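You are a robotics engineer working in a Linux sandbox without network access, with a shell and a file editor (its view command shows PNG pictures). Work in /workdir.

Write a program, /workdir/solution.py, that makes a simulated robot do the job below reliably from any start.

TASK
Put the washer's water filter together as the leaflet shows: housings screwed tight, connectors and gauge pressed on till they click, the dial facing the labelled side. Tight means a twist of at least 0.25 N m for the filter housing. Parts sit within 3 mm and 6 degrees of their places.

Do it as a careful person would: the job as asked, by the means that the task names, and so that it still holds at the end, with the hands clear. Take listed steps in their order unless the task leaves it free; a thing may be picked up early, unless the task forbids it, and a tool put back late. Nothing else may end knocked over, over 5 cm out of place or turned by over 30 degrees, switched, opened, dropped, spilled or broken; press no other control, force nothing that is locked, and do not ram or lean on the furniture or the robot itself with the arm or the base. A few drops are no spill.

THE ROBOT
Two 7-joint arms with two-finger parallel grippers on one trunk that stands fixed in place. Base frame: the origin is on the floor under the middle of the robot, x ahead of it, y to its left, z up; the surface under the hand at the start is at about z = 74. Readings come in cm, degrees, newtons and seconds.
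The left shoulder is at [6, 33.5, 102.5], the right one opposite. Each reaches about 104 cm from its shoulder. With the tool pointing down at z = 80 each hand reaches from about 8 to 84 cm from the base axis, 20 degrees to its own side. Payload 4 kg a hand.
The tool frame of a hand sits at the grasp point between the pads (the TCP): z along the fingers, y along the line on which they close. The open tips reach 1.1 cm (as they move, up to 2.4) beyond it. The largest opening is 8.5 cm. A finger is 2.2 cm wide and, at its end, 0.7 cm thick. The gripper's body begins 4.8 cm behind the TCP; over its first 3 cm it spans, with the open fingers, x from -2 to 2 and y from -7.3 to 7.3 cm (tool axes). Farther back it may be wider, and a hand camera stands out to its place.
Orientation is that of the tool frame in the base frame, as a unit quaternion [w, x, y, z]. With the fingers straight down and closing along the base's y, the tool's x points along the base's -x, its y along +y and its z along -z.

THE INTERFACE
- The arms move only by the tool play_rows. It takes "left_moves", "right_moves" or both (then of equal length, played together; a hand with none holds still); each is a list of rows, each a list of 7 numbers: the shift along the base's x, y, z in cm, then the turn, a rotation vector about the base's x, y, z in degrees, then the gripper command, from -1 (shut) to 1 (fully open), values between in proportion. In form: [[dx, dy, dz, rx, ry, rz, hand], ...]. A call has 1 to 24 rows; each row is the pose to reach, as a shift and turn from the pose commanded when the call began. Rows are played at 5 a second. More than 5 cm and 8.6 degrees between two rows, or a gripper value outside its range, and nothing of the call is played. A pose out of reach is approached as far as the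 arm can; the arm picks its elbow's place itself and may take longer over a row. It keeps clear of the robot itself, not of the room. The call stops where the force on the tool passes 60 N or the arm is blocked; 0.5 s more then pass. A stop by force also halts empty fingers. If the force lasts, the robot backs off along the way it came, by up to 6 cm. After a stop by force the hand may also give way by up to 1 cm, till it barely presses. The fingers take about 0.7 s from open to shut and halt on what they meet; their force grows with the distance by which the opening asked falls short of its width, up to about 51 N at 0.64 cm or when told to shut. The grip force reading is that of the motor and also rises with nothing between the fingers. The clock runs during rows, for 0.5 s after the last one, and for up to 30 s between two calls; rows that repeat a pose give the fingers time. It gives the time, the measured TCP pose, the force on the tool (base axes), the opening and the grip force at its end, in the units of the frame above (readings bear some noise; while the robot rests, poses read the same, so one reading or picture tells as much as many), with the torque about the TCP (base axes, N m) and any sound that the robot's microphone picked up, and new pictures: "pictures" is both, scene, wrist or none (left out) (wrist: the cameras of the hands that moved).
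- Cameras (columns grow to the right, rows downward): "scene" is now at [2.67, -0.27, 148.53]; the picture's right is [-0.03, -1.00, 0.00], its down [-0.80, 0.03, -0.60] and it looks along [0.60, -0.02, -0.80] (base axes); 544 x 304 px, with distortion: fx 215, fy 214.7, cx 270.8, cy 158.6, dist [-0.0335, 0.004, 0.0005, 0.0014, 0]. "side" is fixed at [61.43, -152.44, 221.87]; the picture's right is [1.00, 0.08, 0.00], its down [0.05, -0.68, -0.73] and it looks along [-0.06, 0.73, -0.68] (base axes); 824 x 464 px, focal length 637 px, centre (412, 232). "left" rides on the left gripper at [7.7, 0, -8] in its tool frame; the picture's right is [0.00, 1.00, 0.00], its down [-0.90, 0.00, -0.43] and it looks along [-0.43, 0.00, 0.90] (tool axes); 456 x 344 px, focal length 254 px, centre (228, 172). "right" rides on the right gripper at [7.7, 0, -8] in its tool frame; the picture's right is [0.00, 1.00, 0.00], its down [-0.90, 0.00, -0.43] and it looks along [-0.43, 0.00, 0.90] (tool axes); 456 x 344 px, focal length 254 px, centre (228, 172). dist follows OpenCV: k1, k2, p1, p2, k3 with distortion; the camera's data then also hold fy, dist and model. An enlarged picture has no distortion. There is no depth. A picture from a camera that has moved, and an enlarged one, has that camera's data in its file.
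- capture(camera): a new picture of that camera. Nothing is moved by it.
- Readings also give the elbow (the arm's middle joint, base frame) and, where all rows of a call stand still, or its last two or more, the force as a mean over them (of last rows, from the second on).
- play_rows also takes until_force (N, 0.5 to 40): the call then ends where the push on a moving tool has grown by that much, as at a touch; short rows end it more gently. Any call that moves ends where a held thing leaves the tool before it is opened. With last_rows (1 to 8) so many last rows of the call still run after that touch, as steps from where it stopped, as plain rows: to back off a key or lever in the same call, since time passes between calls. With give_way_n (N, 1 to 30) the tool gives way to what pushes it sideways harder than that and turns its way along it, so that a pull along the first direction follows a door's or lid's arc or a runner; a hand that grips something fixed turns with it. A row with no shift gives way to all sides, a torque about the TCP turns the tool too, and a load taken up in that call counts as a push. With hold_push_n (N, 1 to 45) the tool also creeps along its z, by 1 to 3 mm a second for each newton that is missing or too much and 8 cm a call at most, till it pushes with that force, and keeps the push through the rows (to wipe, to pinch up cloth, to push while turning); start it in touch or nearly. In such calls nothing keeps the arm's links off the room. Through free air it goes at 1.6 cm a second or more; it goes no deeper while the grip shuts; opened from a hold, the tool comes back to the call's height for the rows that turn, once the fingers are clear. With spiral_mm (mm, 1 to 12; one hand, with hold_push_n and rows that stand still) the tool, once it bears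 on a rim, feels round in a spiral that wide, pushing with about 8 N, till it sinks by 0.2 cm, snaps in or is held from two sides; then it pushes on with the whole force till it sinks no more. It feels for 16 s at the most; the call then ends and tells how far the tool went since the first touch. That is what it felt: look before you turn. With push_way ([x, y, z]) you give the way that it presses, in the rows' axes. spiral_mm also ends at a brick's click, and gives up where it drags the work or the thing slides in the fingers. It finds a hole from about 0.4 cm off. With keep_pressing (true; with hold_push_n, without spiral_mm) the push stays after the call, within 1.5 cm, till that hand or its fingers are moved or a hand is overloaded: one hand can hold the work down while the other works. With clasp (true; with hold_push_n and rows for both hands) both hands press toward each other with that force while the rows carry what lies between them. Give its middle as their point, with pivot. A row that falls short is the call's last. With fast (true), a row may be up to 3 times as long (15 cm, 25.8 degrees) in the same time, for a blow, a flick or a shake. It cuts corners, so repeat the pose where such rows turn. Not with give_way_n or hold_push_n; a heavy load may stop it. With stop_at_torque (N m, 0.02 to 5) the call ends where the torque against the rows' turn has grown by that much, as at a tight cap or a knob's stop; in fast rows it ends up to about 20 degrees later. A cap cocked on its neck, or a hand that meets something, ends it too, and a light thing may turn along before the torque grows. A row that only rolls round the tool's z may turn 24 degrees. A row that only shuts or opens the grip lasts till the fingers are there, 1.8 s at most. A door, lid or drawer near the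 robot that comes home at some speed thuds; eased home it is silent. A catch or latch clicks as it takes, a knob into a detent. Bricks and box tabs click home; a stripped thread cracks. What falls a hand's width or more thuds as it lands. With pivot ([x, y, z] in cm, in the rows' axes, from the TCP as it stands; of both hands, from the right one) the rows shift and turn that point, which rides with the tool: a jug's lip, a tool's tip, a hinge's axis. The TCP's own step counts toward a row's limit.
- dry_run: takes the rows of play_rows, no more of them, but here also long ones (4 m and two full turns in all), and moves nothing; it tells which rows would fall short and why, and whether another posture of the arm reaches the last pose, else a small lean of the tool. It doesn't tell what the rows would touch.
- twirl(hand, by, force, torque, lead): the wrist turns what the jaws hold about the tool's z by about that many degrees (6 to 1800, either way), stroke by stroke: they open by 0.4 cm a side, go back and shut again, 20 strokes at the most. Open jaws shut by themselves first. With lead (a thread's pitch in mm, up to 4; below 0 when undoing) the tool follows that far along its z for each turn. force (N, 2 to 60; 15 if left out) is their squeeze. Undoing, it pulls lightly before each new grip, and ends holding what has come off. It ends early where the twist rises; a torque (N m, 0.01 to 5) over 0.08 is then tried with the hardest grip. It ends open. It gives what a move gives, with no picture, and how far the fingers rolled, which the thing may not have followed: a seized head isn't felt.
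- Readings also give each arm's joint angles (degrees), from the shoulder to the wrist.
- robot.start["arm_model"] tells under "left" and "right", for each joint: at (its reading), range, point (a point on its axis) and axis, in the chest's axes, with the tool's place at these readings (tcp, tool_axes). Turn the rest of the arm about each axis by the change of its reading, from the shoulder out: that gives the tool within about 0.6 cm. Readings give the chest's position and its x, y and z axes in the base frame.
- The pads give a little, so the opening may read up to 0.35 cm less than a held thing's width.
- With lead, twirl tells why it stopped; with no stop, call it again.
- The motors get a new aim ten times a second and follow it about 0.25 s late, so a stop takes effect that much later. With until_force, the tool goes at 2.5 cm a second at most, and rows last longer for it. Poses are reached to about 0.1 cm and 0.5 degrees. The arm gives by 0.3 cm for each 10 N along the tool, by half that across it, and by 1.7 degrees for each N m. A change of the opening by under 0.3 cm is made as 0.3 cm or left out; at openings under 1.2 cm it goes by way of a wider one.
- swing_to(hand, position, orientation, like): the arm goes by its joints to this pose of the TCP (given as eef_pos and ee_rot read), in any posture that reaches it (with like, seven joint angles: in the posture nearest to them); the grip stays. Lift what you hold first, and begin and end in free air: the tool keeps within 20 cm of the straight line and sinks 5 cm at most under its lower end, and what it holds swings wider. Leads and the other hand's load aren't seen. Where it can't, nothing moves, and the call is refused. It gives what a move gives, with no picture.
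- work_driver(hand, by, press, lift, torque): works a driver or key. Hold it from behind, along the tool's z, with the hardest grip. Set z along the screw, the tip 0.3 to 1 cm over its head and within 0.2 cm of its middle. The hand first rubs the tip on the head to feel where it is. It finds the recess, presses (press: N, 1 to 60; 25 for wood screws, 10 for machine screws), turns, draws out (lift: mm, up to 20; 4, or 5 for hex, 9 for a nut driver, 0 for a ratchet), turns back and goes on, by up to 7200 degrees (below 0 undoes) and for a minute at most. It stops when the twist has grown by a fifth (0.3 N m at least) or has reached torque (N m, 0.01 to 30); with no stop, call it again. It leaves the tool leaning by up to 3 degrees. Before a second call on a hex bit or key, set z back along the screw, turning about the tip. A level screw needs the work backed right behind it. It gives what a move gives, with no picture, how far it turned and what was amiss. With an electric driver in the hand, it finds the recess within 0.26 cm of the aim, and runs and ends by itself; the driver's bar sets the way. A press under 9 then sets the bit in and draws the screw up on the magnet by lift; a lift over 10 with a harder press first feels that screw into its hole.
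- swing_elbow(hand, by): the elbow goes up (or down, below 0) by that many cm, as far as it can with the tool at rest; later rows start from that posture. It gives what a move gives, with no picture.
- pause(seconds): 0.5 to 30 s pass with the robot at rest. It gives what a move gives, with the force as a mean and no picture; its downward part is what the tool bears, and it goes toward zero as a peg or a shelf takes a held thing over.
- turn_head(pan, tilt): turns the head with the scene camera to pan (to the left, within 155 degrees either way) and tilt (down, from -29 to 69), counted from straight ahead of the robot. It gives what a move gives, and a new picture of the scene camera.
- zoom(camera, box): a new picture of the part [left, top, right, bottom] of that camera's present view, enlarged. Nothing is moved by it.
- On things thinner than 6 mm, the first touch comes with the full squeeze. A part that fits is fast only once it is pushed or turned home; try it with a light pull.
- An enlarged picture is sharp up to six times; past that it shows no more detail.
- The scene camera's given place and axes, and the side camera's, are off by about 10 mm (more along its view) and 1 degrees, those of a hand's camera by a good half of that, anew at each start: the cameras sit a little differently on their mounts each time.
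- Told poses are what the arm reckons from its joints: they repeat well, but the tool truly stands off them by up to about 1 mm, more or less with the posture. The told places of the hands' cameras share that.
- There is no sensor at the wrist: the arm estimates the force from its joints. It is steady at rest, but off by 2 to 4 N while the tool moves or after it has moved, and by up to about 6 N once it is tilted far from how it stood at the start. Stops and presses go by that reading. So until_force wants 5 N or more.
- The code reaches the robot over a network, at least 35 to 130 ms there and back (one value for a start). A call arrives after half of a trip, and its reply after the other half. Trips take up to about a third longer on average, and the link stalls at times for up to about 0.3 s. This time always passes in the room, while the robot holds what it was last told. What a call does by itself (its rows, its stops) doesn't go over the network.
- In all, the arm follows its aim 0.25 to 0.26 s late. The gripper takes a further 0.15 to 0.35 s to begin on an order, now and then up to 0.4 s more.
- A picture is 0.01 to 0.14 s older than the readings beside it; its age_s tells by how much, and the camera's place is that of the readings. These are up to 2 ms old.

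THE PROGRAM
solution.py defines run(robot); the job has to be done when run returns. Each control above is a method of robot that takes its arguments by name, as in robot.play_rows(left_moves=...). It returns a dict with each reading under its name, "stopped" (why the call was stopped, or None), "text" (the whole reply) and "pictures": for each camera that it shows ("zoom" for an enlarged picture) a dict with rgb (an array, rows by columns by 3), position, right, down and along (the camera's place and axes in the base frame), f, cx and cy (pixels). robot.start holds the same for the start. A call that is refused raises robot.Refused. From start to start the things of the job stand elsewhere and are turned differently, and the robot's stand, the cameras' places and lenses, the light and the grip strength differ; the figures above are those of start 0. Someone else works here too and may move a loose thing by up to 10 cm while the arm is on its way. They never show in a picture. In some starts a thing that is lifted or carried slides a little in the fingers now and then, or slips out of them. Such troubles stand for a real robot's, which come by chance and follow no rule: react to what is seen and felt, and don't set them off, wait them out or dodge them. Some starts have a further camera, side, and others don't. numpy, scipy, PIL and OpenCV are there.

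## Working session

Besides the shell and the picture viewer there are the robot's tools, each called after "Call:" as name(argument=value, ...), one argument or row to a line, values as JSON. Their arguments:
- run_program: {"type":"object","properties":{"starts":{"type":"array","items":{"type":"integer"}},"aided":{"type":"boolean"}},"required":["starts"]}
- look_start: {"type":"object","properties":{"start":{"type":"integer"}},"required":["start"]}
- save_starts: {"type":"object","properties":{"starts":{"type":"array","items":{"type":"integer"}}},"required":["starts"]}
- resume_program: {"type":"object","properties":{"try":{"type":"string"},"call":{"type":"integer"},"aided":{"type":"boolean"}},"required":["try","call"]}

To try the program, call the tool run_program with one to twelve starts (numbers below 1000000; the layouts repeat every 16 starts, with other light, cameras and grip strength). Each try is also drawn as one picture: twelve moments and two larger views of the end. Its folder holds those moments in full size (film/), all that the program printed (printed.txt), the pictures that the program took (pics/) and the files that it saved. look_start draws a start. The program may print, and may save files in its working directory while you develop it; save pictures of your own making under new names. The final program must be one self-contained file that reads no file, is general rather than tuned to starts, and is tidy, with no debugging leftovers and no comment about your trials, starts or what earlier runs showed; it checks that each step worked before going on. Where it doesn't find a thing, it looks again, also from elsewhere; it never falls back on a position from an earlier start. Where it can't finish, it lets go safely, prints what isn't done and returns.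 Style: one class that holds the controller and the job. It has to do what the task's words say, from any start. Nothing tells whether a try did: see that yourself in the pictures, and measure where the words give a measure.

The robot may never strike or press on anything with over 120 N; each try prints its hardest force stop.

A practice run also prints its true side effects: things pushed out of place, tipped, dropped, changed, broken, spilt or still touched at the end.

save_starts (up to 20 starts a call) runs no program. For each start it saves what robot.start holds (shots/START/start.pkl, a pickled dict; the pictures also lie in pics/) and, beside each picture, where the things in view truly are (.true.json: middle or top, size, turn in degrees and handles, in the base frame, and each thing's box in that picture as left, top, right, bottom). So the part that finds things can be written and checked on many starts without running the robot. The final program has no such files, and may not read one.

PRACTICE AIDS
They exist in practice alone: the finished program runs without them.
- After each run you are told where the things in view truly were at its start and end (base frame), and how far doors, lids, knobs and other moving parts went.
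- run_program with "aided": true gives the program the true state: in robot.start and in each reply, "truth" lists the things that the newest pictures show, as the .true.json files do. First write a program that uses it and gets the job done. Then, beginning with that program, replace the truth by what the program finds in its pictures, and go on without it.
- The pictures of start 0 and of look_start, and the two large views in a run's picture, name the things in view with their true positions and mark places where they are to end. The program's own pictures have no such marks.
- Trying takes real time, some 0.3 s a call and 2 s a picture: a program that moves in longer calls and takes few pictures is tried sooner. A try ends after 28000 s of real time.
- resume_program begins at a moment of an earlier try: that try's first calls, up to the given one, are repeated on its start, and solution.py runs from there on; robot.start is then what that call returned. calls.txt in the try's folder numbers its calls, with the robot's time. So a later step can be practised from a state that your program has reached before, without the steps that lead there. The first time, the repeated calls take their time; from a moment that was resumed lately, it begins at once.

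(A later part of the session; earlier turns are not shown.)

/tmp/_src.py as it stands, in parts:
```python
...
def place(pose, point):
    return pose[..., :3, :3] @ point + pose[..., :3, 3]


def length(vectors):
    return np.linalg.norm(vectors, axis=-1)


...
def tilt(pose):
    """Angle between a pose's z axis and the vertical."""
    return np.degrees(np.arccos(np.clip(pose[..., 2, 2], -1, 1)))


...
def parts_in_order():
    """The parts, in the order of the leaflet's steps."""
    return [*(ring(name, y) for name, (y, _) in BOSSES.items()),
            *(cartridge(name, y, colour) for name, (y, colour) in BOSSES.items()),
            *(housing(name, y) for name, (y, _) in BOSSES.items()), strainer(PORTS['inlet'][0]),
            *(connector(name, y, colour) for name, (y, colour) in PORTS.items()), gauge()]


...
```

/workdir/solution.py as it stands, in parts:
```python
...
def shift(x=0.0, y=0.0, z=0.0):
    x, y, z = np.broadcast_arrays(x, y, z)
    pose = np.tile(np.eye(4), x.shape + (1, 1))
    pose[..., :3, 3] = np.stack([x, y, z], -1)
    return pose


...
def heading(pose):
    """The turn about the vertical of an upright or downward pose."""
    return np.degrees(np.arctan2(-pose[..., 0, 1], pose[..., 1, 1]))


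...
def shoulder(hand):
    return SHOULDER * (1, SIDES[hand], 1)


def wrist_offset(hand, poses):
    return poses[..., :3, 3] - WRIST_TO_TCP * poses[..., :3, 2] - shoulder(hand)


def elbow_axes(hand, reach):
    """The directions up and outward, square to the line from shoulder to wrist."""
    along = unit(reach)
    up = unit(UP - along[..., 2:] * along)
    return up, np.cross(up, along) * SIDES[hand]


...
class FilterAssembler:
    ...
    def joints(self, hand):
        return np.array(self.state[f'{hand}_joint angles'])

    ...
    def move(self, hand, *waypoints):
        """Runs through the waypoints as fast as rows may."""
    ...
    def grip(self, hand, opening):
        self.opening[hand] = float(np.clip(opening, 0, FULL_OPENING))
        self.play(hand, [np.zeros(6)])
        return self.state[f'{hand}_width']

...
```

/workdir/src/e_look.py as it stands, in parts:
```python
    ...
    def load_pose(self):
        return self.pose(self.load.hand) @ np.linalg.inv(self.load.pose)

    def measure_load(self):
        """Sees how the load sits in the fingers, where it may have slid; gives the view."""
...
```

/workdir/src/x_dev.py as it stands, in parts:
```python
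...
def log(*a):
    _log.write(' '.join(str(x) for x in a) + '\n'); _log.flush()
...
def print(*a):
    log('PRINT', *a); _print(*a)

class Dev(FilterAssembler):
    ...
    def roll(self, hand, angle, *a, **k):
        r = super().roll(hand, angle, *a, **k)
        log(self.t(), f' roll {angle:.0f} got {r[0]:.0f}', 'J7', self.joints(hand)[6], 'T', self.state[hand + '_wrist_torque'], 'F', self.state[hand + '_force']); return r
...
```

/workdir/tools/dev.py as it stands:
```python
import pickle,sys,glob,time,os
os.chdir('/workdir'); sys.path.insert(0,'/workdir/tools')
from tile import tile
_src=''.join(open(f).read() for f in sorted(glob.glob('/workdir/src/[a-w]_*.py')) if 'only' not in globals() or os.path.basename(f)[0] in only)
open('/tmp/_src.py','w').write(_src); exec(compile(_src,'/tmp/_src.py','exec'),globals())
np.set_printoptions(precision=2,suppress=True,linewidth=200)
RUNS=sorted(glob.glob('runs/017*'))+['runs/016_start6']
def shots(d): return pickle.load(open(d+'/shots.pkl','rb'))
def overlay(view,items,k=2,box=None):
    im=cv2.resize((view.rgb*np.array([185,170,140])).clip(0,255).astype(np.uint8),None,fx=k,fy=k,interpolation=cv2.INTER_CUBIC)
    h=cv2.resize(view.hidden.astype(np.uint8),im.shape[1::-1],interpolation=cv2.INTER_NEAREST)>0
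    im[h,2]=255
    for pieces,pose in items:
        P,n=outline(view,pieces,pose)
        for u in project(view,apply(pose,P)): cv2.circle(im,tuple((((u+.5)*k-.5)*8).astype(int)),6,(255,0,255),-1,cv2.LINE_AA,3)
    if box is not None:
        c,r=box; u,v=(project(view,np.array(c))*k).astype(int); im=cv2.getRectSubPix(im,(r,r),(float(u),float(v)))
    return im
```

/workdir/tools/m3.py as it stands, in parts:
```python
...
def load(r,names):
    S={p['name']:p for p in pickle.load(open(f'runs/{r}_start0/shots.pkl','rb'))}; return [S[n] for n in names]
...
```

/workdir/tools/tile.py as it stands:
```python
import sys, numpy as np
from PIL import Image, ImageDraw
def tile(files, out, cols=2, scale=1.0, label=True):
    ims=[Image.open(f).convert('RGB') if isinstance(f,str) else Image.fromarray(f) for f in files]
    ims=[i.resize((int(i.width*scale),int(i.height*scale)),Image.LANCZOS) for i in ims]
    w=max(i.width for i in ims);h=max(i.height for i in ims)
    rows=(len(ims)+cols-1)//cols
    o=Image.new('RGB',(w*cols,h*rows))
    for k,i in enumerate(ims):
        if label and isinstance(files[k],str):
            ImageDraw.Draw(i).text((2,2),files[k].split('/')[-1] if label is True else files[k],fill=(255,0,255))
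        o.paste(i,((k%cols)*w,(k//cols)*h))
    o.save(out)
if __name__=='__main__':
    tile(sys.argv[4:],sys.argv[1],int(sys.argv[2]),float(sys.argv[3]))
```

View /workdir/runs/019_start8/film.png

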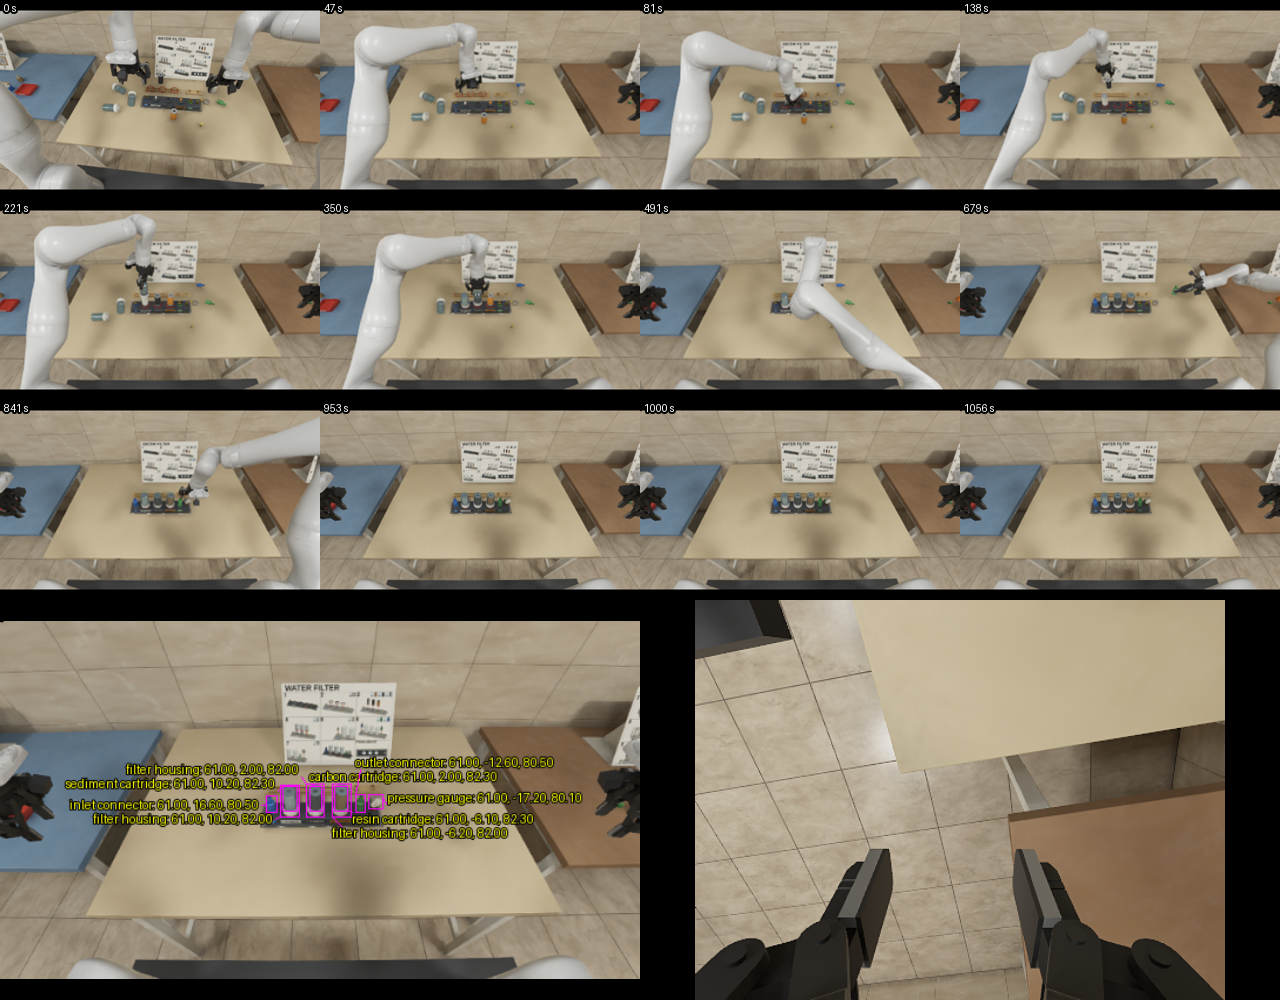

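```bash
cd /workdir; cut -c1-230 runs/019_start0/log.txt | sed -n '/PLAN sealing ring of the resin/,$p' | grep -v SWING | head -24; echo -----; cut -c1-230 runs/019_start3/log.txt | sed -n '/PLAN sealing ring of the resin/,$p' | grep -v "SWING\|  seat" | cut -c1-200 | head -80
```

```text
[60 t=90] PLAN sealing ring of the resin stage at [67.49 -6.76 75.46] tilt 0 err [-0.01 right lean 0 w 0.77 seat 0.2s
[64 t=101]  locate at [67.55 -6.7  75.47] tilt 0 err [0.05 0.   0.07] true tilt 0
[67 t=106]  take w 0.77 gf 50.6 off [-0.   -0.46  0.09 -0.49 -0.07 -0.52] F [-4.7, -6.6, 6.0]
[69 t=109]    CALLFAIL play_rows the sealing ring of the resin stage slipped out of the fingers stopped in row 5 (right hand): the held thing left the tool; the commanded pose is now the measured one
PRINT Looking again, as the sealing ring of the resin stage slipped out of the fingers.
[80 t=116] stock: leaflet [77.04 -3.23 74.17] missing []
[80 t=116] PLAN sealing ring of the resin stage at [73.11  1.44 74.26] tilt 0 err [ 0.11 left lean 0 w 0.77 seat 0.1s
[83 t=125]  locate at [72.85  1.49 74.27] tilt 0 err [-0.15 -0.01  0.07] true tilt 0
[86 t=130]    STOP stopped in row 1 (left hand): the force on the tool passed its limit at 60 N (the readings are from after the  [] z 76.9 F [0.4, 1.0, 0.5] T [-0.24, 0.11, 0.0] {}
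[86 t=130]  take w 0.0 gf 39.8 off [ 0.12  0.04  0.35  0.02 -0.09  0.07] F [0.4, 1.0, 0.5]
PRINT Looking again, as the left hand missed the sealing ring of the resin stage.
[97 t=138] stock: leaflet [77.04 -3.23 74.17] missing []
[97 t=138] PLAN sealing ring of the resin stage at [73.1   1.52 74.26] tilt 0 err [-0.   left lean 0 w 0.77 seat 0.1s
[99 t=147]  locate at [72.92  1.56 74.27] tilt 0 err [-0.18 -0.04  0.07] true tilt 0
[102 t=153]  take w 0.0 gf 41.4 off [ 0.09  0.01  0.3  -0.44 -0.16 -0.05] F [1.3, -0.3, 4.0]
PRINT Looking again, as the left hand missed the sealing ring of the resin stage.
[113 t=161] stock: leaflet [77.04 -3.23 74.17] missing []
[113 t=161] PLAN sealing ring of the resin stage at [73.14  1.53 74.26] tilt 0 err [ 0.04 left lean 0 w 0.77 seat 0.1s
[115 t=168]  locate at [72.98  1.59 74.27] tilt 0 err [-0.12 -0.01  0.07] true tilt 0
[118 t=175]  take w 0.0 gf 40.8 off [-0.01 -0.01  0.31 -0.1  -0.11 -0.26] F [-0.1, -0.3, 2.8]
PRINT Looking again, as the left hand missed the sealing ring of the resin stage.
Traceback (most recent call last):
  File "solution.py", line 1277, in work_on
    self.advance(part, only_aside)
-----
[62 t=91] PLAN sealing ring of the resin stage at [67.55 -1.71 75.46] tilt 0 err [ 0.05 right lean 0 w 0.77 seat 0.2s
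[65 t=98]  locate at [67.55 -1.79 75.47] tilt 0 err [ 0.05 -0.09  0.07] true tilt 0
[68 t=104]    STOP stopped in row 1 (right hand): the held thing left the tool; the commanded pose is now the measured one [] z 78.01 F [2.8, 0.5, 2.0] T [0.22, 0.44, -0.03] {}
[68 t=104]  take w 0.0 gf 29.7 off [ 0.02  0.04  0.38 -0.03 -0.21  0.05] F [2.8, 0.5, 2.0]
PRINT Looking again, as the right hand missed the sealing ring of the resin stage.
[79 t=112] stock: leaflet [81.72  1.05 74.18] missing []
[79 t=112] PLAN sealing ring of the resin stage at [67.55 -1.41 75.46] tilt 0 err [ 0.05 right lean 0 w 0.77 seat 0.2s
[82 t=122]  locate at [67.54 -1.4  75.47] tilt 0 err [0.04 0.   0.07] true tilt 0
[85 t=128]  take w 0.76 gf 37.2 off [ 0.04 -0.07 -0.04  0.37 -0.12  0.09] F [1.2, 0.0, 3.1]
[88 t=130]  load change [ 0.14 -0.14  0.12  1.29  1.04  0.23] at [56.12 -6.31 81.64] tilt 1 err [ 0.02 -0.11  0.14] true tilt 0 like 0.99 w 0.76
[93 t=135]  inspect False [ 0.07 -0.08  0.23] at [56.09 -6.29 77.15] tilt 1 err [ 0.09 -0.09  0.25] true tilt 0
[93 t=135] PLAN sediment cartridge at [ 69.58 -38.03  78.01] tilt 0 err [ 0 right lean 0 w 3.78 seat 0.3s
[95 t=139]  locate at [ 69.49 -38.02  78.01] tilt 0 err [-0.01 -0.12  0.01] true tilt 0
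[98 t=145]  take w 3.64 gf 36.5 off [-0.03  0.06 -0.   -0.16 -0.04 -0.07] F [0.1, 2.1, 0.1]
[101 t=150]  load change [-0.14  0.02 -0.41 -1.03 -4.    0.02] at [55.57 10.24 84.9 ] tilt 4 err [-0.33  0.04 -0.4 ] true tilt 0 like 0.42 w 3.64
[106 t=156]  inspect True [-0.  -0.  -0.2] at [56.07 10.16 82.11] tilt 1 err [ 0.07 -0.04 -0.19] true tilt 0
[106 t=156] PLAN carbon cartridge at [ 39.25 -21.27  78.01] tilt 0 err [-0 right lean 15 w 3.78 seat 0.4s
[108 t=159]  locate at [ 39.38 -21.33  78.01] tilt 0 err [ 0.08 -0.03  0.01] true tilt 0
[112 t=167]  take w 3.72 gf 37.4 off [-0.04  0.01  0.01 -0.19 -0.35 -0.11] F [-0.8, -1.5, 1.1]
[115 t=171]  load change [ 0.01  0.02  0.01  0.08 -0.06  0.  ] at [56.1   2.06 85.33] tilt 0 err [-0.   -0.04  0.03] true tilt 0 like 0.66 w 3.72
[120 t=178]  inspect True [ 0.05  0.03 -0.03] at [56.09  2.01 82.29] tilt 0 err [ 0.09  0.01 -0.01] true tilt 0
[120 t=178] PLAN resin cartridge at [48.26  3.97 78.01] tilt 0 err [-0.04 right lean 0 w 3.78 seat 0.5s
[122 t=180]  locate at [48.33  4.03 78.01] tilt 0 err [0.03 0.03 0.01] true tilt 0
[125 t=186]  take w 3.64 gf 36.9 off [-0.06 -0.03  0.01 -0.13  0.17 -0.37] F [-0.4, -0.2, 2.0]
[128 t=189]  load change [-0.07 -0.04 -0.    0.26  0.36  0.01] at [56.   -6.21 85.36] tilt 0 err [ 0.   -0.01 -0.04] true tilt 0 like 0.79 w 3.64
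[133 t=194]  inspect True [ 0.09 -0.16 -0.12] at [56.09 -6.27 82.19] tilt 1 err [ 0.09 -0.07 -0.11] true tilt 0
[133 t=194] PLAN housing of the sediment stage at [45.94 40.8  76.84] tilt 90 err [-0.0 left lean 60 w 5.17 [50.   35.   74.01] tilt 0 1.5s
[137 t=209]  locate at [46.03 40.87 76.83] tilt 90 err [ 0.03 -0.03  0.03] true tilt 92
[140 t=215]  take w 5.15 gf 36.5 off [ 0.02  0.    0.08  0.2  -0.29 -0.01] F [1.4, -0.9, 0.7]
[144 t=222]  load change [-0.03  0.09 -0.02  2.5   0.17 -0.02] at [50.   34.84 81.34] tilt 2 err [ 0.   -0.06  0.04] true tilt 2 like 0.67 w 5.15
[148 t=227] PLAN housing of the sediment stage at [49.99 34.98 78.89] tilt 0 err [-0.01 left lean 0 w 5.17 seat 0.4s
[150 t=232]  locate at [50.02 35.   78.83] tilt 0 err [0.02 0.   0.03] true tilt 0
[154 t=240]  take w 5.21 gf 36.1 off [ 0.02 -0.    0.03  0.13  0.06 -0.16] F [0.1, -0.4, 0.1]
[157 t=244]  load change [-0.49  0.32  0.08  2.88  4.93  0.02] at [55.93 10.17 92.63] tilt 5 err [-0.07 -0.03  0.03] true tilt 1 like 0.79 w 5.21
[160 t=252]    STOP stopped in row 6 (left hand): the force on the tool changed by as much as was asked; the commanded pose now li [] z 88.12 F [1.0, 0.9, -0.8] T [-0.09, 0.15, 0.06] {'until_force': 8
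[161 t=253]    STOP stopped in row 3 (left hand): the force on the tool changed by as much as was asked; the commanded pose now li [] z 87.72 F [2.2, -1.2, -0.1] T [-0.1, -0.11, -0.05] {'until_force':
[161 t=253]  feel left 0.32
[163 t=257]  roll 139 got 139 J7 -93.1 T [0.19, -0.22, -0.13] F [-0.2, -0.9, -0.8]
[167 t=271]  roll -310 got 310 J7 131.9 T [-0.06, 0.09, -0.1] F [-0.1, 0.7, -0.4]
[168 t=272]  roll -28 got 28 J7 158.7 T [0.13, -0.07, -0.13] F [-0.3, -0.5, 0.5]
[170 t=278]  roll 314 got 314 J7 -70.8 T [0.27, 0.08, -0.08] F [0.1, -1.0, -0.3]
[172 t=282]    STOP stopped (left hand): the force on the tool passed its limit at 60 N (the readings are from after the stop); th [] z 104.05 F [0.4, 0.2, 2.0] T [0.01, 0.01, -0.17] {'hand': 'left', 
[174 t=286]    STOP stopped in row 6 (left hand): the torque grew by the amount asked; the commanded pose is now the measured one [] z 83.77 F [-2.6, 0.2, 1.8] T [0.15, -0.03, 0.08] {'stop_at_torque':
[174 t=286]  roll -243 got 92 J7 -13.4 T [0.15, -0.03, 0.08] F [-2.6, 0.2, 1.8]
[175 t=287]    STOP stopped in row 2 (left hand): the torque grew by the amount asked; the commanded pose is now the measured one [] z 84.03 F [-0.6, -1.2, 2.9] T [0.19, -0.04, -0.22] {'stop_at_torque
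[175 t=287]  roll -173 got 15 J7 -2.4 T [0.19, -0.04, -0.22] F [-0.6, -1.2, 2.9]
[176 t=291]  roll -162 got 163 J7 118.9 T [0.17, 0.05, 0.02] F [0.4, -0.8, -0.3]
[178 t=298]  roll 274 got 273 J7 -72.3 T [0.12, 0.15, -0.22] F [1.1, -2.4, -0.4]
[180 t=302]    STOP stopped (left hand): the arm was blocked (hand on something outside); the commanded pose is now the measured o [] z 104.07 F [0.1, -0.8, 0.7] T [0.24, 0.01, 0.18] {'hand': 'left', 
[182 t=305]    STOP stopped in row 4 (left hand): the torque grew by the amount asked; the commanded pose is now the measured one [] z 84.09 F [-1.1, -0.5, 0.4] T [0.21, -0.1, -0.08] {'stop_at_torque'
[182 t=305]  roll -246 got 60 J7 -44.9 T [0.21, -0.1, -0.08] F [-1.1, -0.5, 0.4]
[183 t=307]    STOP stopped in row 2 (left hand): the torque grew by the amount asked; the commanded pose is now the measured one [] z 84.26 F [-0.2, -1.1, 0.8] T [0.26, -0.07, -0.22] {'stop_at_torque
[183 t=307]  roll -205 got 27 J7 -24.3 T [0.26, -0.07, -0.22] F [-0.2, -1.1, 0.8]
[184 t=310]  roll -184 got 185 J7 126.6 T [-0.06, 0.12, 0.12] F [-3.3, 0.2, 0.8]
[186 t=315]    STOP stopped in row 8 (left hand): the arm was blocked (hand on something outside); the commanded pose is now the m [] z 84.32 F [-0.1, 0.3, -1.8] T [-0.01, -0.19, -0.05] {}
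[186 t=315]  roll 281 got 165 J7 5.2 T [-0.01, -0.19, -0.05] F [-0.1, 0.3, -1.8]
[190 t=324]  roll -160 got 160 J7 120.2 T [0.29, -0.14, -0.18] F [-0.3, -0.3, 2.1]
[191 t=327]  roll -40 got 40 J7 158.1 T [0.25, -0.25, -0.08] F [-0.8, -0.7, 2.8]
[193 t=333]  roll 314 got 314 J7 -74.0 T [-0.23, 0.0, -0.21] F [-0.3, 0.6, 0.5]
[197 t=346]  roll -120 got 120 J7 -25.0 T [0.5, 0.05, -0.1] F [0.5, -0.2, 0.7]
[198 t=351]  roll -120 got 120 J7 85.5 T [-0.48, -0.01, -0.11] F [-0.2, 1.1, 0.1]
[199 t=355]  roll -74 got 75 J7 157.1 T [-0.13, 0.17, -0.09] F [0.2, 0.7, 0.3]
[201 t=362]  roll 312 got 312 J7 -72.5 T [0.08, -0.29, -0.08] F [-0.4, -1.3, 0.0]
[205 t=372]    STOP stopped in row 2 (left hand): the torque grew by the amount asked; the commanded pose is now the measured one [] z 86.91 F [1.4, -1.3, 0.5] T [0.08, 0.4, -0.64] {'stop_at_torque': 
[205 t=372]  roll -120 got 1 J7 -126.8 T [0.08, 0.4, -0.64] F [1.4, -1.3, 0.5]
[206 t=373]  roll 3 got 4 J7 -129.6 T [-0.01, -0.23, -0.62] F [-0.1, -0.5, -0.2]
[207 t=374]    STOP stopped in row 3 (left hand): the torque grew by the amount asked; the commanded pose is now the measured one [] z 86.92 F [0.4, -0.1, 1.0] T [0.04, 0.38, -0.22] {'stop_at_torque':
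[207 t=374]  roll -24 got -0 J7 -129.5 T [0.04, 0.38, -0.22] F [0.4, -0.1, 1.0]
[210 t=376]  inspect False [ 0.01 -0.01  1.08] at [56.04 10.21 83.11] tilt 0 err [0.04 0.01 1.11] true tilt 0
[210 t=376] PLAN housing of the carbon stage at [70.24 29.14 76.84] tilt 90 err [-12. left lean 75 w 5.17 [65.   35.   74.01] tilt 0 1.7s
[214 t=385]  locate at [82.81 28.57 76.83] tilt 90 err [-0.09 -0.13  0.03] true tilt 92
[214 t=385] PLAN housing of the carbon stage at [82.81 28.57 76.83] tilt 90 err [-0.0 left lean 75 w 5.17 [65.   35.   74.01] tilt 0 1.8s
[216 t=388]  locate at [82.9  28.61 76.84] tilt 90 err [-0.   -0.09  0.04] true tilt 92
[219 t=394]  take w 5.07 gf 36.6 off [ 0.03 -0.06  0.03  0.01  0.02  0.1 ] F [0.2, 0.0, -0.8]
[223 t=402]  load change [ 0.27 -0.73  0.05 -5.54 -1.66  0.12] at [65.15 34.75 81.38] tilt 6 err [ 0.05 -0.15  0.08] true tilt 2 like 0.73 w 5.07
[225 t=404]    STOP stopped in row 5 (left hand): the force on the tool changed by as much as was asked; the commanded pose now li [] z 80.57 F [1.4, -0.1, 0.8] T [-0.37, -0.17, -0.2] {'until_force': 
[226 t=406]    STOP stopped in row 3 (left hand): the force on the tool changed by as much as was asked; the commanded pose now li [] z 80.56 F [1.4, 0.1, 0.3] T [-0.3, -0.14, -0.2] {'until_force': 8.
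[226 t=406]  feel left 0.53
[228 t=408] PLAN housing of the carbon stage at [65.03 34.95 79.22] tilt 0 err [ 0.43 left lean 0 w 5.17 seat 0.5s
[230 t=412]  locate at [64.64 35.81 78.83] tilt 0 err [0.04 0.01 0.03] true tilt 0
```

```bash
cd /workdir; cat > /tmp/l.py <<'E'
only='abcdefg'
exec(open('/workdir/tools/dev.py').read())
parts=parts_in_order()
def truth_of(r,part,c):
    word={'ring':'ring','housing':'housing'}.get(part.kind,part.name)
    ts=[t for t in r['truth'] if word in t['name']]
    return min(ts,key=lambda t:length(c-t['centre'])) if ts else None
for d in sorted(glob.glob('runs/019_*')):
    for r in pickle.load(open(d+'/recs.pkl','rb')):
        if r['tag'].startswith('load') and r['load']:
            part=parts[r['load'][0]]; P=r['tool']@np.linalg.inv(r['load'][1]); c=place(P,part.middle)
            t=truth_of(r,part,c)
            dv=(t['centre']-c)@r['tool'][:3,:3]
            if length(dv)>.2 or abs(tilt(P)-t.get('tilt',0))>2.5: print(d[-7:],r['call'],part.name[:12],'tooltilt',round(180-tilt(r['tool'])),'slide',dv,'tilt',round(tilt(P)),t.get('tilt'),'w',r['width'])
print(t)
E
python /tmp/l.py; cut -c1-200 runs/019_start1/log.txt | sed -n '/PLAN housing of the sed/,/PLAN housing of the carb/p' | tail -32
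```

```text
_start0 42 sealing ring tooltilt 10 slide [ 0.14 -0.1  -0.02] tilt 0 3 w 0.77
_start1 41 sealing ring tooltilt 10 slide [-0.15 -0.09 -0.22] tilt 0 1 w 0.75
_start1 85 sediment car tooltilt 15 slide [-0.08 -0.11  0.19] tilt 1 1 w 3.72
_start5 40 sealing ring tooltilt 10 slide [-0.07  0.01 -0.31] tilt 0 2 w 0.75
_start5 275 housing of t tooltilt 6 slide [ 0.17 -0.05  0.04] tilt 1 7 w 5.13
_start5 285 housing of t tooltilt 5 slide [ 0.11  0.09 -0.03] tilt 1 5 w 5.13
_start5 351 housing of t tooltilt 4 slide [ 0.34  0.06 -0.24] tilt 0 4 w 5.07
_start7 306 housing of t tooltilt 30 slide [0.01 0.07 0.11] tilt 0 3 w 5.16
_start7 435 housing of t tooltilt 1 slide [-0.01  0.04 -0.24] tilt 0 0 w 5.13
_start8 41 sealing ring tooltilt 10 slide [ 0.01 -0.12 -0.19] tilt 0 1 w 0.76
_start8 316 inlet connec tooltilt 15 slide [-0.   -0.24 -0.05] tilt 90 90 w 5.99
{'name': 'pressure gauge', 'centre': [61.0, -17.1, 83.1], 'size': [4.2, 2.0, 6.7], 'yaw': 165.0, 'tilt': 1, 'foot_top_z': [79.7, 86.5]}
[142 t=226]  take w 5.16 gf 36.8 off [ 0.03  0.01 -0.01 -0.13 -0.   -0.05] F [-0.2, -1.3, 1.4]
[145 t=233]    SWING 2.2
[146 t=233]  load change [-0.04 -0.03 -0.09  1.06  0.53  0.05] at [65.01 34.91 81.23] tilt 1 err [-0.09 -0.09 -0.07] true tilt 2 like 0.8 w 5.16
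[150 t=237] PLAN housing of the sediment stage at [64.98 34.99 78.81] tilt 0 err [-0.02 left lean 0 w 5.17 seat 0.4s
[152 t=240]  locate at [64.99 35.2  78.83] tilt 0 err [-0.01  0.1   0.03] true tilt 0
[156 t=247]  take w 5.2 gf 37.5 off [-0.05  0.02 -0.06 -0.28  0.19  0.2 ] F [-1.0, -0.6, 0.1]
[159 t=250]  load change [-0.67 -0.04 -0.01 -0.81  4.8  -0.01] at [55.69 15.17 92.69] tilt 5 err [-0.31 -0.03 -0.11] true tilt 1 like 0.85 w 5.2
[159 t=250]  seat [55.91 15.28 77.2 ] [0.01 0.08]
[162 t=257]    STOP stopped in row 5 (left hand): the force on the tool changed by as much as was asked; the commanded pose now li [] z 87.95 F [-1.2, 0.0, 0.2] T [0.02, -0.19, 0.17] {'until_force': 8
[165 t=262]  roll 105 got 105 J7 -103.8 T [0.21, -0.02, 0.1] F [-0.2, -0.9, 0.3]
[167 t=267]    SWING 4.6
[169 t=277]  roll -315 got 315 J7 128.5 T [-0.21, 0.07, -0.1] F [-0.9, -2.6, -0.2]
[170 t=278]  roll -32 got 32 J7 158.8 T [0.06, 0.07, -0.09] F [-0.1, -2.0, -0.4]
[172 t=284]  roll 314 got 314 J7 -66.2 T [-0.07, -0.01, 0.0] F [0.5, 0.2, -0.2]
[174 t=290]    SWING 5.2
[176 t=297]  roll -284 got 284 J7 131.0 T [0.98, -0.15, 0.1] F [1.2, -6.3, -0.1]
[177 t=298]  roll -29 got 29 J7 158.5 T [0.47, -0.25, 0.08] F [2.7, -4.2, 0.5]
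[179 t=304]  roll 314 got 314 J7 -71.5 T [0.1, -0.06, 0.13] F [-0.6, -1.0, 0.1]
[181 t=307]    SWING 2.3
[181 t=307]    STOP stopped (left hand): the arm was blocked (hand on something outside); the commanded pose is now the measured o [] z 103.98 F [-1.4, 0.6, -1.8] T [0.06, -0.23, -0.07] {'hand': 'left
[183 t=314]  roll -233 got 232 J7 96.5 T [-1.34, 0.1, 0.19] F [31.2, 13.4, 1.8]
[184 t=316]  roll -64 got 64 J7 152.2 T [-1.67, 1.39, -0.1] F [39.9, -4.5, 0.4]
[186 t=322]  roll 304 got 303 J7 -61.3 T [0.08, 0.3, -0.2] F [5.3, -3.6, 1.4]
[188 t=325]    SWING 2.3
[188 t=325]    STOP stopped (left hand): the arm was blocked (hand on something outside); the commanded pose is now the measured o [] z 103.99 F [-1.4, 0.4, -0.6] T [0.08, -0.09, -0.11] {'hand': 'left
[190 t=329]    STOP stopped in row 3 (left hand): the torque grew by the amount asked; the commanded pose is now the measured one [] z 84.31 F [0.9, 1.7, -0.7] T [-0.12, 0.2, -0.11] {'stop_at_torque':
[190 t=329]  roll -84 got 36 J7 -50.7 T [-0.12, 0.2, -0.11] F [0.9, 1.7, -0.7]
[191 t=330]  roll 3 got 2 J7 -53.2 T [-0.2, -0.03, -0.04] F [-0.1, 0.7, 0.5]
[192 t=334]    STOP stopped in row 13 (left hand): the torque grew by the amount asked; the commanded pose is now the measured one [] z 84.35 F [1.0, -0.1, -0.7] T [0.31, 0.14, 0.22] {'stop_at_torque'
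[192 t=334]  roll -24 got 17 J7 -38.6 T [0.31, 0.14, 0.22] F [1.0, -0.1, -0.7]
[195 t=337]  inspect False [-0.04 -0.    0.31] at [55.78 15.12 82.34] tilt 1 err [-0.22 -0.08 -0.06] true tilt 0
[195 t=337] PLAN housing of the carbon stage at [47.35 40.7  76.83] tilt 90 err [-0.1 left lean 75 w 5.17 [65.   35.   74.01] tilt 0 1.5s
```

```bash
cd /workdir; cat > /tmp/rec.py <<'E'
only='abcdefg'
exec(open('/workdir/tools/dev.py').read())
parts=parts_in_order()
def truth_of(r,part,c):
    word={'ring':'ring','housing':'housing'}.get(part.kind,part.name)
    ts=[t for t in r['truth'] or [] if word in t['name']]
    return min(ts,key=lambda t:length(c-t['centre'])) if ts else None
def recs(pat):
    for d in sorted(glob.glob('runs/'+pat)):
        if os.path.exists(d+'/recs.pkl'):
            for r in pickle.load(open(d+'/recs.pkl','rb')):
                r['run']=d[5:]; yield r
class Fake(FilterAssembler):
    def __init__(s,r):
        super().__init__(SimpleNamespace(start={}))
        s.r=r; s.mount_error[r['hand']]=r['err']
        for t,p in zip((s.manifold,s.leaflet,*s.parts),r['poses']): t.pose=p
        s.table=s.manifold.pose[2,3]
        s.state[r['hand']+'_width']=r['width']
        if r['load']: s.load=SimpleNamespace(hand=r['hand'],part=s.parts[r['load'][0]],pose=r['load'][1],width=r['width'])
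    def call(s,*a,**k): return {'pictures':{s.r['hand']:s.r['pic']}}
    def pose(s,h): return s.r['tool']
def save(ims,cols,scale=1):
    tile([np.ascontiguousarray(i) for i in ims],'/tmp/o.png',cols,scale)
E
cp /tmp/rec.py tools/rec.py
cat > /tmp/l.py <<'E'
exec(open('/workdir/tools/rec.py').read())
ims=[]
for r in recs('019_*'):
    if (r['run'][4:],r['call']) in [('start8',140),('start8',199),('start3',101),('start3',223),('start1',159),('start3',157)]:
        f=Fake(r); P0=f.load_pose(); v=f.measure_load(); 
        ims.append(overlay(v,[(f.load.part.pieces,P0)],2)[200:,150:760])
save(ims,3,.85)
E
python /tmp/l.py
```

```text
(no output)
```

View /tmp/o.png

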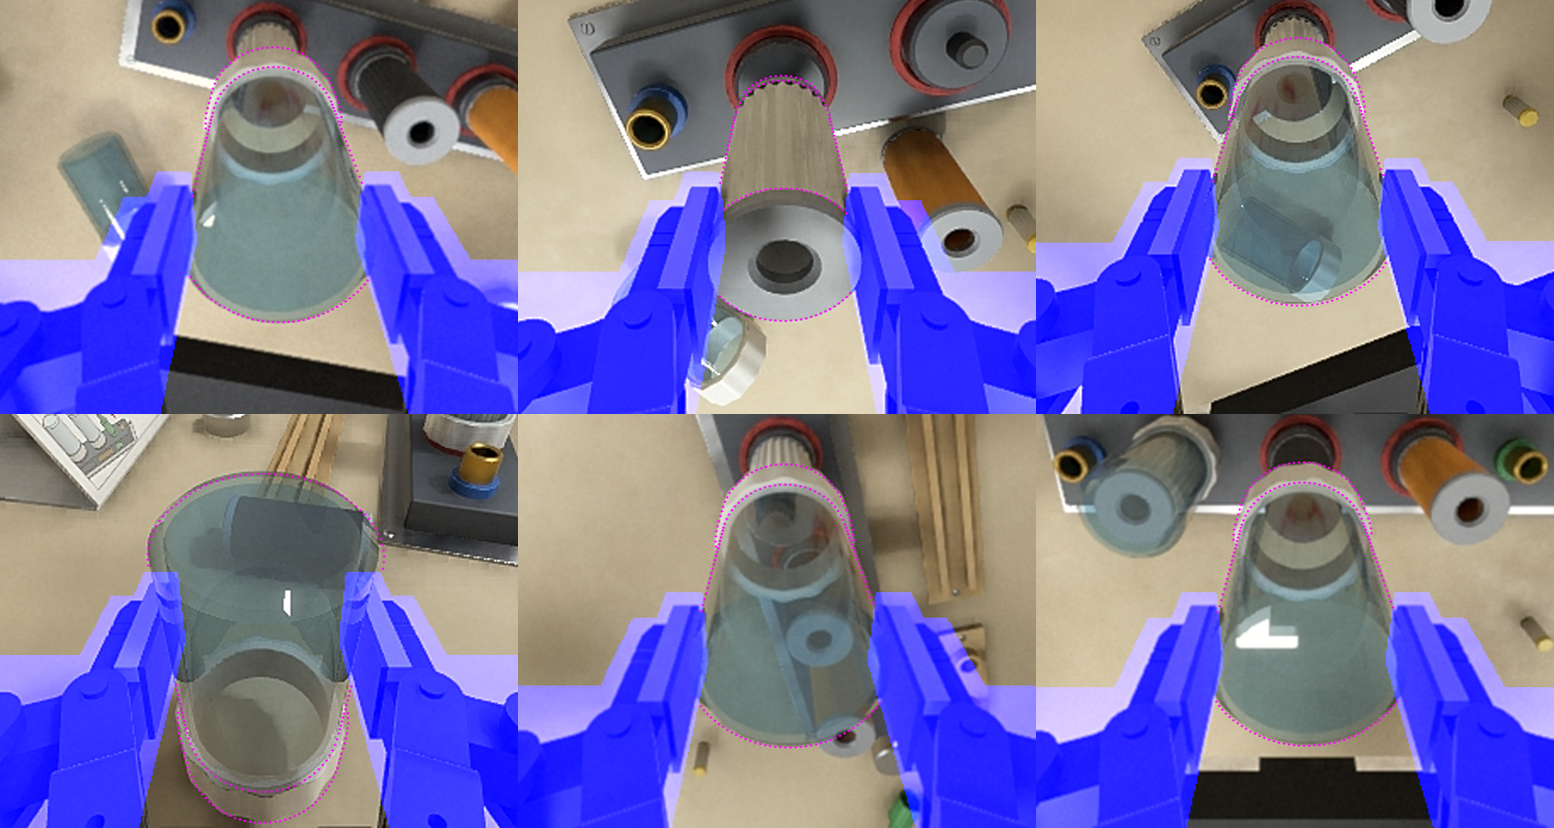

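```bash
cd /workdir
cat > build.sh <<'E'
#!/bin/sh
# build.sh [dev [experiment.py]]
cd /workdir; cat src/[a-w]_*.py > solution.py
if [ "$1" = dev ]; then cat src/x_dev.py $2 >> solution.py; fi
python -m pyflakes solution.py 2>/dev/null; python -c "import ast;ast.parse(open('solution.py').read())"; wc -l solution.py
E
cat > exp/tw.py <<'E'

def run(robot):
    d = Dev(robot); h = 'left'
    def show(tag):
        up, out = elbow_axes(h, wrist_offset(h, d.pose(h))); e = d.state[h + '_elbow'] - shoulder(h)
        log(d.t(), tag, 'pos', d.pose(h)[:3, 3], 'head', round(heading(d.pose(h)), 1), 'tilt', round(180 - tilt(d.pose(h)), 1), 'J', d.joints(h), 'swivel', round(np.degrees(np.arctan2(e @ out, e @ up))), 'w', d.state[h + '_width'], 'T', d.state[h + '_wrist_torque'], 'F', d.state[h + '_force'])
    show('start')
    for by in (1000, 400, 30):
        r = d.call('twirl', hand=h, by=by, force=25, torque=.7, lead=2.5)
        log(r['text'][:700]); log({k: v for k, v in r.items() if 'left' not in k and 'right' not in k and k not in ('text', 'pictures', 'truth')}); show('twirl')
    d.grip(h, 0); show('grip')
    for k in range(8):
        d.roll(h, -1.5, 1.5); show('twist')
    d.grip(h, 6.1)
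    d.move(h, shift(z=12) @ d.pose(h)); show('up')
    for stride, opt in ((23.5, {}), (23.5, dict(stop_at_torque=1)), (8, {})):
        for k in range(2):
            d.roll(h, d.joints(h)[6] + 30, stride, **opt); show(f'back {stride}')
            d.roll(h, d.joints(h)[6] - 150, stride, **opt); show('forth')
E
./build.sh dev exp/tw.py
```

```text
1401 solution.py
```

Call:
resume_program(
  try="019_start8",
  call=144,
  aided=true,
)

```text
start 8: the program ran to its end; ended at 383 s after 26 calls; force stops 0; side effects: none; picture: runs/020_start8/film.png
truly, at the start (base frame, cm): sealing ring middle [72.5, 15.7, 75.4], turned -90.0 degrees; sediment cartridge middle [75.3, -29.8, 78.0], turned 107.0 degrees; sealing ring middle [72.5, 7.0, 75.4], turned -90.0 degrees; carbon cartridge middle [80.9, 9.0, 78.0], turned -108.0 degrees; sealing ring middle [72.5, -1.7, 75.4], turned -90.0 degrees; resin cartridge middle [49.4, -1.9, 78.0], turned -46.0 degrees; mesh strainer middle [45.1, -18.6, 75.6], turned -22.0 degrees; filter housing middle [68.6, 37.8, 76.8], turned -118.0 degrees; filter housing middle [51.8, 38.8, 76.8], turned 91.0 degrees; filter housing middle [60.2, 26.9, 76.8], turned -173.0 degrees; inlet connector middle [81.7, -31.2, 75.4], turned -91.0 degrees; outlet connector middle [63.7, -34.1, 75.4], turned -119.0 degrees; pressure gauge middle [64.7, -22.9, 75.0], turned -23.0 degrees
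truly, at the end (base frame, cm): sealing ring middle [61.0, 10.3, 76.9], turned -105.0 degrees; sediment cartridge middle [61.0, 10.2, 82.3], turned 118.0 degrees; sealing ring middle [61.1, 2.0, 76.9], turned -135.0 degrees; carbon cartridge middle [61.0, 2.0, 82.3], turned -154.0 degrees; sealing ring middle [60.9, -6.2, 76.9], turned -62.0 degrees; resin cartridge middle [61.0, -6.2, 82.3], turned -61.0 degrees; mesh strainer middle [45.1, -18.6, 75.6], turned -22.0 degrees; filter housing middle [61.0, 10.2, 82.0], turned 82.0 degrees; filter housing middle [51.8, 38.8, 76.8], turned 91.0 degrees; filter housing middle [60.2, 26.9, 76.8], turned -173.0 degrees; inlet connector middle [81.7, -31.2, 75.4], turned -91.0 degrees; outlet connector middle [63.7, -34.1, 75.4], turned -119.0 degrees; pressure gauge middle [64.7, -22.9, 75.0], turned -23.0 degrees; leaflet middle [96.0, -6.7, 87.3], turned -90.0 degrees
```

```bash
cd /workdir; cut -c1-420 runs/020_start8/log.txt | grep -v "^right_\|^left_\|^chest\|^head"
```

```text
[0 t=226] start pos [60.94 10.13 87.59] head -105.1 tilt 5.6 J [  11.2   51.8  -31.4   64.5   31.    72.8 -117.7] swivel 26 w 5.12 T [0.0, 0.06, 0.05] F [0.3, 2.2, 2.7]
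time_s: 296.6
{'stopped': None, 'time_s': 296.6, 'chest position': [0.0, 0.01, 102.46], 'chest axes': [[1.0, 0.0, 0.0], [0.0, 1.0, 0.0], [0.0, 0.0, 1.0]], 'head pan, tilt': [0.0, 49.9], 'fingers rolled': 1000.0, 'strokes': 6}
[1 t=297] twirl pos [60.91 10.24 87.08] head -25.1 tilt 5.7 J [  6.8  54.9 -42.8  65.1  40.8  75.5 156.6] swivel 36 w 6.47 T [-0.27, -0.13, 0.0] F [-0.1, 1.5, 0.6]
[2 t=321]    STOP the twist at the wrist rose to the torque asked for [] z 103.94 F [-1.0, 0.2, 0.4] T [-0.03, -0.14, 0.0] {'hand': 'left', 'by': 400, 'force': 25, 'torque': 0.7, 'lead': 2.5}
time_s: 321.0
{'stopped': 'the twist at the wrist rose to the torque asked for', 'time_s': 321.0, 'chest position': [0.0, 0.01, 102.46], 'chest axes': [[1.0, 0.0, 0.0], [0.0, 1.0, 0.0], [0.0, 0.0, 1.0]], 'head pan, tilt': [0.0, 49.9], 'fingers rolled': 71.0, 'strokes': 3}
[2 t=321] twirl pos [60.98 10.18 87.19] head 72.7 tilt 5.7 J [ 15.5  49.9 -21.3  65.5  23.2  69.7  68.8] swivel 18 w 6.55 T [-0.14, -0.36, -0.03] F [-1.8, 1.3, 0.7]
[3 t=333]    STOP the twist at the wrist rose to the torque asked for [] z 103.94 F [-0.8, 0.4, 0.7] T [-0.04, -0.14, -0.02] {'hand': 'left', 'by': 30, 'force': 25, 'torque': 0.7, 'lead': 2.5}
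time_s: 333.1
{'stopped': 'the twist at the wrist rose to the torque asked for', 'time_s': 333.1, 'chest position': [0.0, 0.01, 102.46], 'chest axes': [[1.0, 0.0, 0.0], [0.0, 1.0, 0.0], [0.0, 0.0, 1.0]], 'head pan, tilt': [0.0, 49.9], 'fingers rolled': 0.0, 'strokes': 2}
[3 t=333] twirl pos [60.98 10.23 87.01] head 72.3 tilt 5.7 J [ 15.4  50.  -21.3  65.6  23.3  69.5  69.3] swivel 18 w 6.44 T [-0.01, -0.37, -0.21] F [-1.5, 0.2, 0.1]
[4 t=335] grip pos [60.98 10.24 86.99] head 72.3 tilt 5.7 J [ 15.4  49.9 -21.3  65.8  23.3  69.3  69.3] swivel 18 w 5.07 T [0.32, 0.96, -0.07] F [2.3, -0.5, 1.4]
[5 t=336]  roll -2 got 0 J7 69.5 T [-0.5, -1.39, 0.22] F [-2.6, 1.0, 1.3]
[5 t=336] twist pos [60.99 10.26 86.94] head 71.9 tilt 5.7 J [ 15.3  49.9 -21.4  65.9  23.4  69.2  69.5] swivel 18 w 5.07 T [-0.5, -1.39, 0.22] F [-2.6, 1.0, 1.3]
[6 t=337]  roll -2 got 1 J7 70.4 T [0.2, 0.83, 0.73] F [2.1, -0.9, 1.4]
[6 t=337] twist pos [60.99 10.29 86.92] head 70.8 tilt 5.6 J [ 15.1  49.9 -21.6  66.1  23.5  69.   70.4] swivel 19 w 5.12 T [0.2, 0.83, 0.73] F [2.1, -0.9, 1.4]
[7 t=338]  roll -2 got 1 J7 71.4 T [0.44, 0.46, 0.99] F [0.5, 0.1, 0.7]
[7 t=338] twist pos [61.   10.28 86.93] head 69.9 tilt 5.6 J [ 15.   50.  -21.9  65.9  23.7  69.2  71.4] swivel 19 w 5.12 T [0.44, 0.46, 0.99] F [0.5, 0.1, 0.7]
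[8 t=339]  roll -2 got 1 J7 72.9 T [-0.32, -0.9, 1.02] F [-3.2, 1.0, 1.0]
[8 t=339] twist pos [61.01 10.29 86.95] head 68.4 tilt 5.5 J [ 14.8  50.2 -22.3  65.6  23.9  69.5  72.9] swivel 19 w 5.15 T [-0.32, -0.9, 1.02] F [-3.2, 1.0, 1.0]
[9 t=340]  roll -2 got 2 J7 73.9 T [-0.28, -0.87, 1.2] F [-2.7, 0.6, 1.2]
[9 t=340] twist pos [61.   10.26 86.95] head 66.8 tilt 5.9 J [ 15.   50.1 -22.4  65.8  24.5  69.5  73.9] swivel 19 w 5.15 T [-0.28, -0.87, 1.2] F [-2.7, 0.6, 1.2]
[10 t=341]  roll -2 got 1 J7 75.2 T [-0.03, -0.69, 1.03] F [-2.9, -0.1, 1.4]
[10 t=341] twist pos [61.01 10.26 86.97] head 65.6 tilt 5.8 J [ 14.7  50.1 -22.8  65.8  24.6  69.5  75.2] swivel 19 w 5.15 T [-0.03, -0.69, 1.03] F [-2.9, -0.1, 1.4]
[11 t=342]  roll -2 got 2 J7 76.7 T [-0.13, -0.88, 0.86] F [-2.5, -0.2, 0.8]
[11 t=342] twist pos [61.03 10.3  86.97] head 63.9 tilt 5.7 J [ 14.4  50.2 -23.2  65.9  24.8  69.4  76.7] swivel 20 w 5.21 T [-0.13, -0.88, 0.86] F [-2.5, -0.2, 0.8]
[12 t=343]  roll -2 got 2 J7 78.1 T [-0.05, -0.72, 0.87] F [1.7, 0.5, 1.5]
[12 t=343] twist pos [61.02 10.28 86.96] head 62.2 tilt 5.8 J [ 14.4  50.1 -23.5  66.1  25.2  69.3  78.1] swivel 20 w 5.21 T [-0.05, -0.72, 0.87] F [1.7, 0.5, 1.5]
[14 t=345] up pos [60.96 10.22 99.08] head 60.5 tilt 5.5 J [ 15.1  45.1 -25.2  52.8  22.9  86.9  84.2] swivel 21 w 6.13 T [-0.1, -0.02, -0.08] F [0.8, 0.7, 0.3]
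[15 t=347]  roll 114 got 114 J7 3.9 T [-0.14, 0.04, 0.11] F [0.3, 0.4, 0.8]
[15 t=347] back 23.5 pos [60.89 10.24 99.12] head 174.6 tilt 5.4 J [ 48.2  51.3  62.3  54.8 -38.7  92.5   3.9] swivel -49 w 6.13 T [-0.14, 0.04, 0.11] F [0.3, 0.4, 0.8]
[16 t=350]  roll -146 got 146 J7 105.4 T [-0.31, -0.26, -0.1] F [-2.2, 0.9, 0.6]
[16 t=350] forth pos [60.98 10.26 99.03] head 28.5 tilt 5.5 J [  5.7  52.5 -56.2  51.9  46.   94.5 105.4] swivel 47 w 6.13 T [-0.31, -0.26, -0.1] F [-2.2, 0.9, 0.6]
[17 t=352]  roll 135 got 136 J7 8.8 T [-0.25, -0.49, -0.09] F [-1.3, 0.6, 1.9]
[17 t=352] back 23.5 pos [60.94 10.24 99.08] head 164.2 tilt 5.5 J [ 44.1  47.7  48.2  54.2 -28.   89.    8.8] swivel -36 w 6.13 T [-0.25, -0.49, -0.09] F [-1.3, 0.6, 1.9]
[18 t=355]  roll -141 got 141 J7 112.7 T [-0.11, -0.12, -0.14] F [-0.2, 0.8, 1.8]
[18 t=355] forth pos [60.98 10.23 98.96] head 22.8 tilt 5.4 J [  6.7  50.9 -51.1  52.4  41.9  92.5 112.7] swivel 43 w 6.13 T [-0.11, -0.12, -0.14] F [-0.2, 0.8, 1.8]
[19 t=357]  roll 143 got 143 J7 15.1 T [-0.02, -0.13, -0.11] F [0.6, 0.4, 0.8]
[19 t=357] back 23.5 pos [61.01 10.21 99.04] head 165.4 tilt 5.3 J [ 49.3  52.7  67.   55.3 -42.4  93.5  15.1] swivel -53 w 6.13 T [-0.02, -0.13, -0.11] F [0.6, 0.4, 0.8]
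[20 t=360]  roll -135 got 135 J7 110.1 T [-0.08, -0.16, -0.06] F [-0.6, 0.3, 1.8]
[20 t=360] forth pos [61.03 10.26 99.02] head 30.3 tilt 5.1 J [ 10.5  47.2 -37.2  52.9  31.2  88.5 110.1] swivel 31 w 6.13 T [-0.08, -0.16, -0.06] F [-0.6, 0.3, 1.8]
[21 t=362]  roll 140 got 140 J7 10.0 T [-0.02, -0.08, -0.26] F [0.4, 0.0, 0.4]
[21 t=362] back 23.5 pos [60.95 10.19 99.04] head 170.7 tilt 5.3 J [ 49.5  53.1  68.1  55.1 -43.2  94.1  10. ] swivel -54 w 6.13 T [-0.02, -0.08, -0.26] F [0.4, 0.0, 0.4]
[22 t=365]  roll -140 got 140 J7 110.0 T [-0.05, -0.07, -0.03] F [-0.6, 1.2, 0.6]
[22 t=365] forth pos [60.98 10.26 99.06] head 30.5 tilt 5.2 J [ 10.7  47.7 -37.6  52.   31.5  89.6 110. ] swivel 31 w 6.13 T [-0.05, -0.07, -0.03] F [-0.6, 1.2, 0.6]
[23 t=369]  roll 140 got 140 J7 -19.1 T [-0.05, -0.21, 0.08] F [-0.3, 0.6, 1.5]
[23 t=369] back 8 pos [60.96 10.24 99.07] head 170.7 tilt 5.3 J [ 22.1  43.4  -7.4  52.8  10.3  85.4 -19.1] swivel 8 w 6.13 T [-0.05, -0.21, 0.08] F [-0.3, 0.6, 1.5]
[24 t=374]  roll -169 got 169 J7 137.4 T [0.18, -0.24, 0.0] F [-1.5, -0.6, 1.6]
[24 t=374] forth pos [60.93 10.22 98.94] head 1.3 tilt 5.6 J [  9.6  48.7 -41.6  52.1  34.8  90.5 137.4] swivel 35 w 6.13 T [0.18, -0.24, 0.0] F [-1.5, -0.6, 1.6]
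[25 t=379]  roll 167 got 168 J7 -17.5 T [-0.1, -0.14, -0.02] F [0.0, -0.1, 0.6]
[25 t=379] back 8 pos [60.97 10.18 98.98] head 168.9 tilt 5.4 J [ 21.9  43.7  -7.9  52.6  10.7  85.6 -17.5] swivel 8 w 6.13 T [-0.1, -0.14, -0.02] F [0.0, -0.1, 0.6]
[26 t=383]  roll -168 got 167 J7 137.7 T [-0.16, -0.14, -0.06] F [-0.2, 0.8, 0.6]
[26 t=383] forth pos [60.98 10.22 99.05] head 1.5 tilt 5.0 J [  9.3  49.1 -42.1  51.1  34.5  91.2 137.7] swivel 35 w 6.13 T [-0.16, -0.14, -0.06] F [-0.2, 0.8, 0.6]
```

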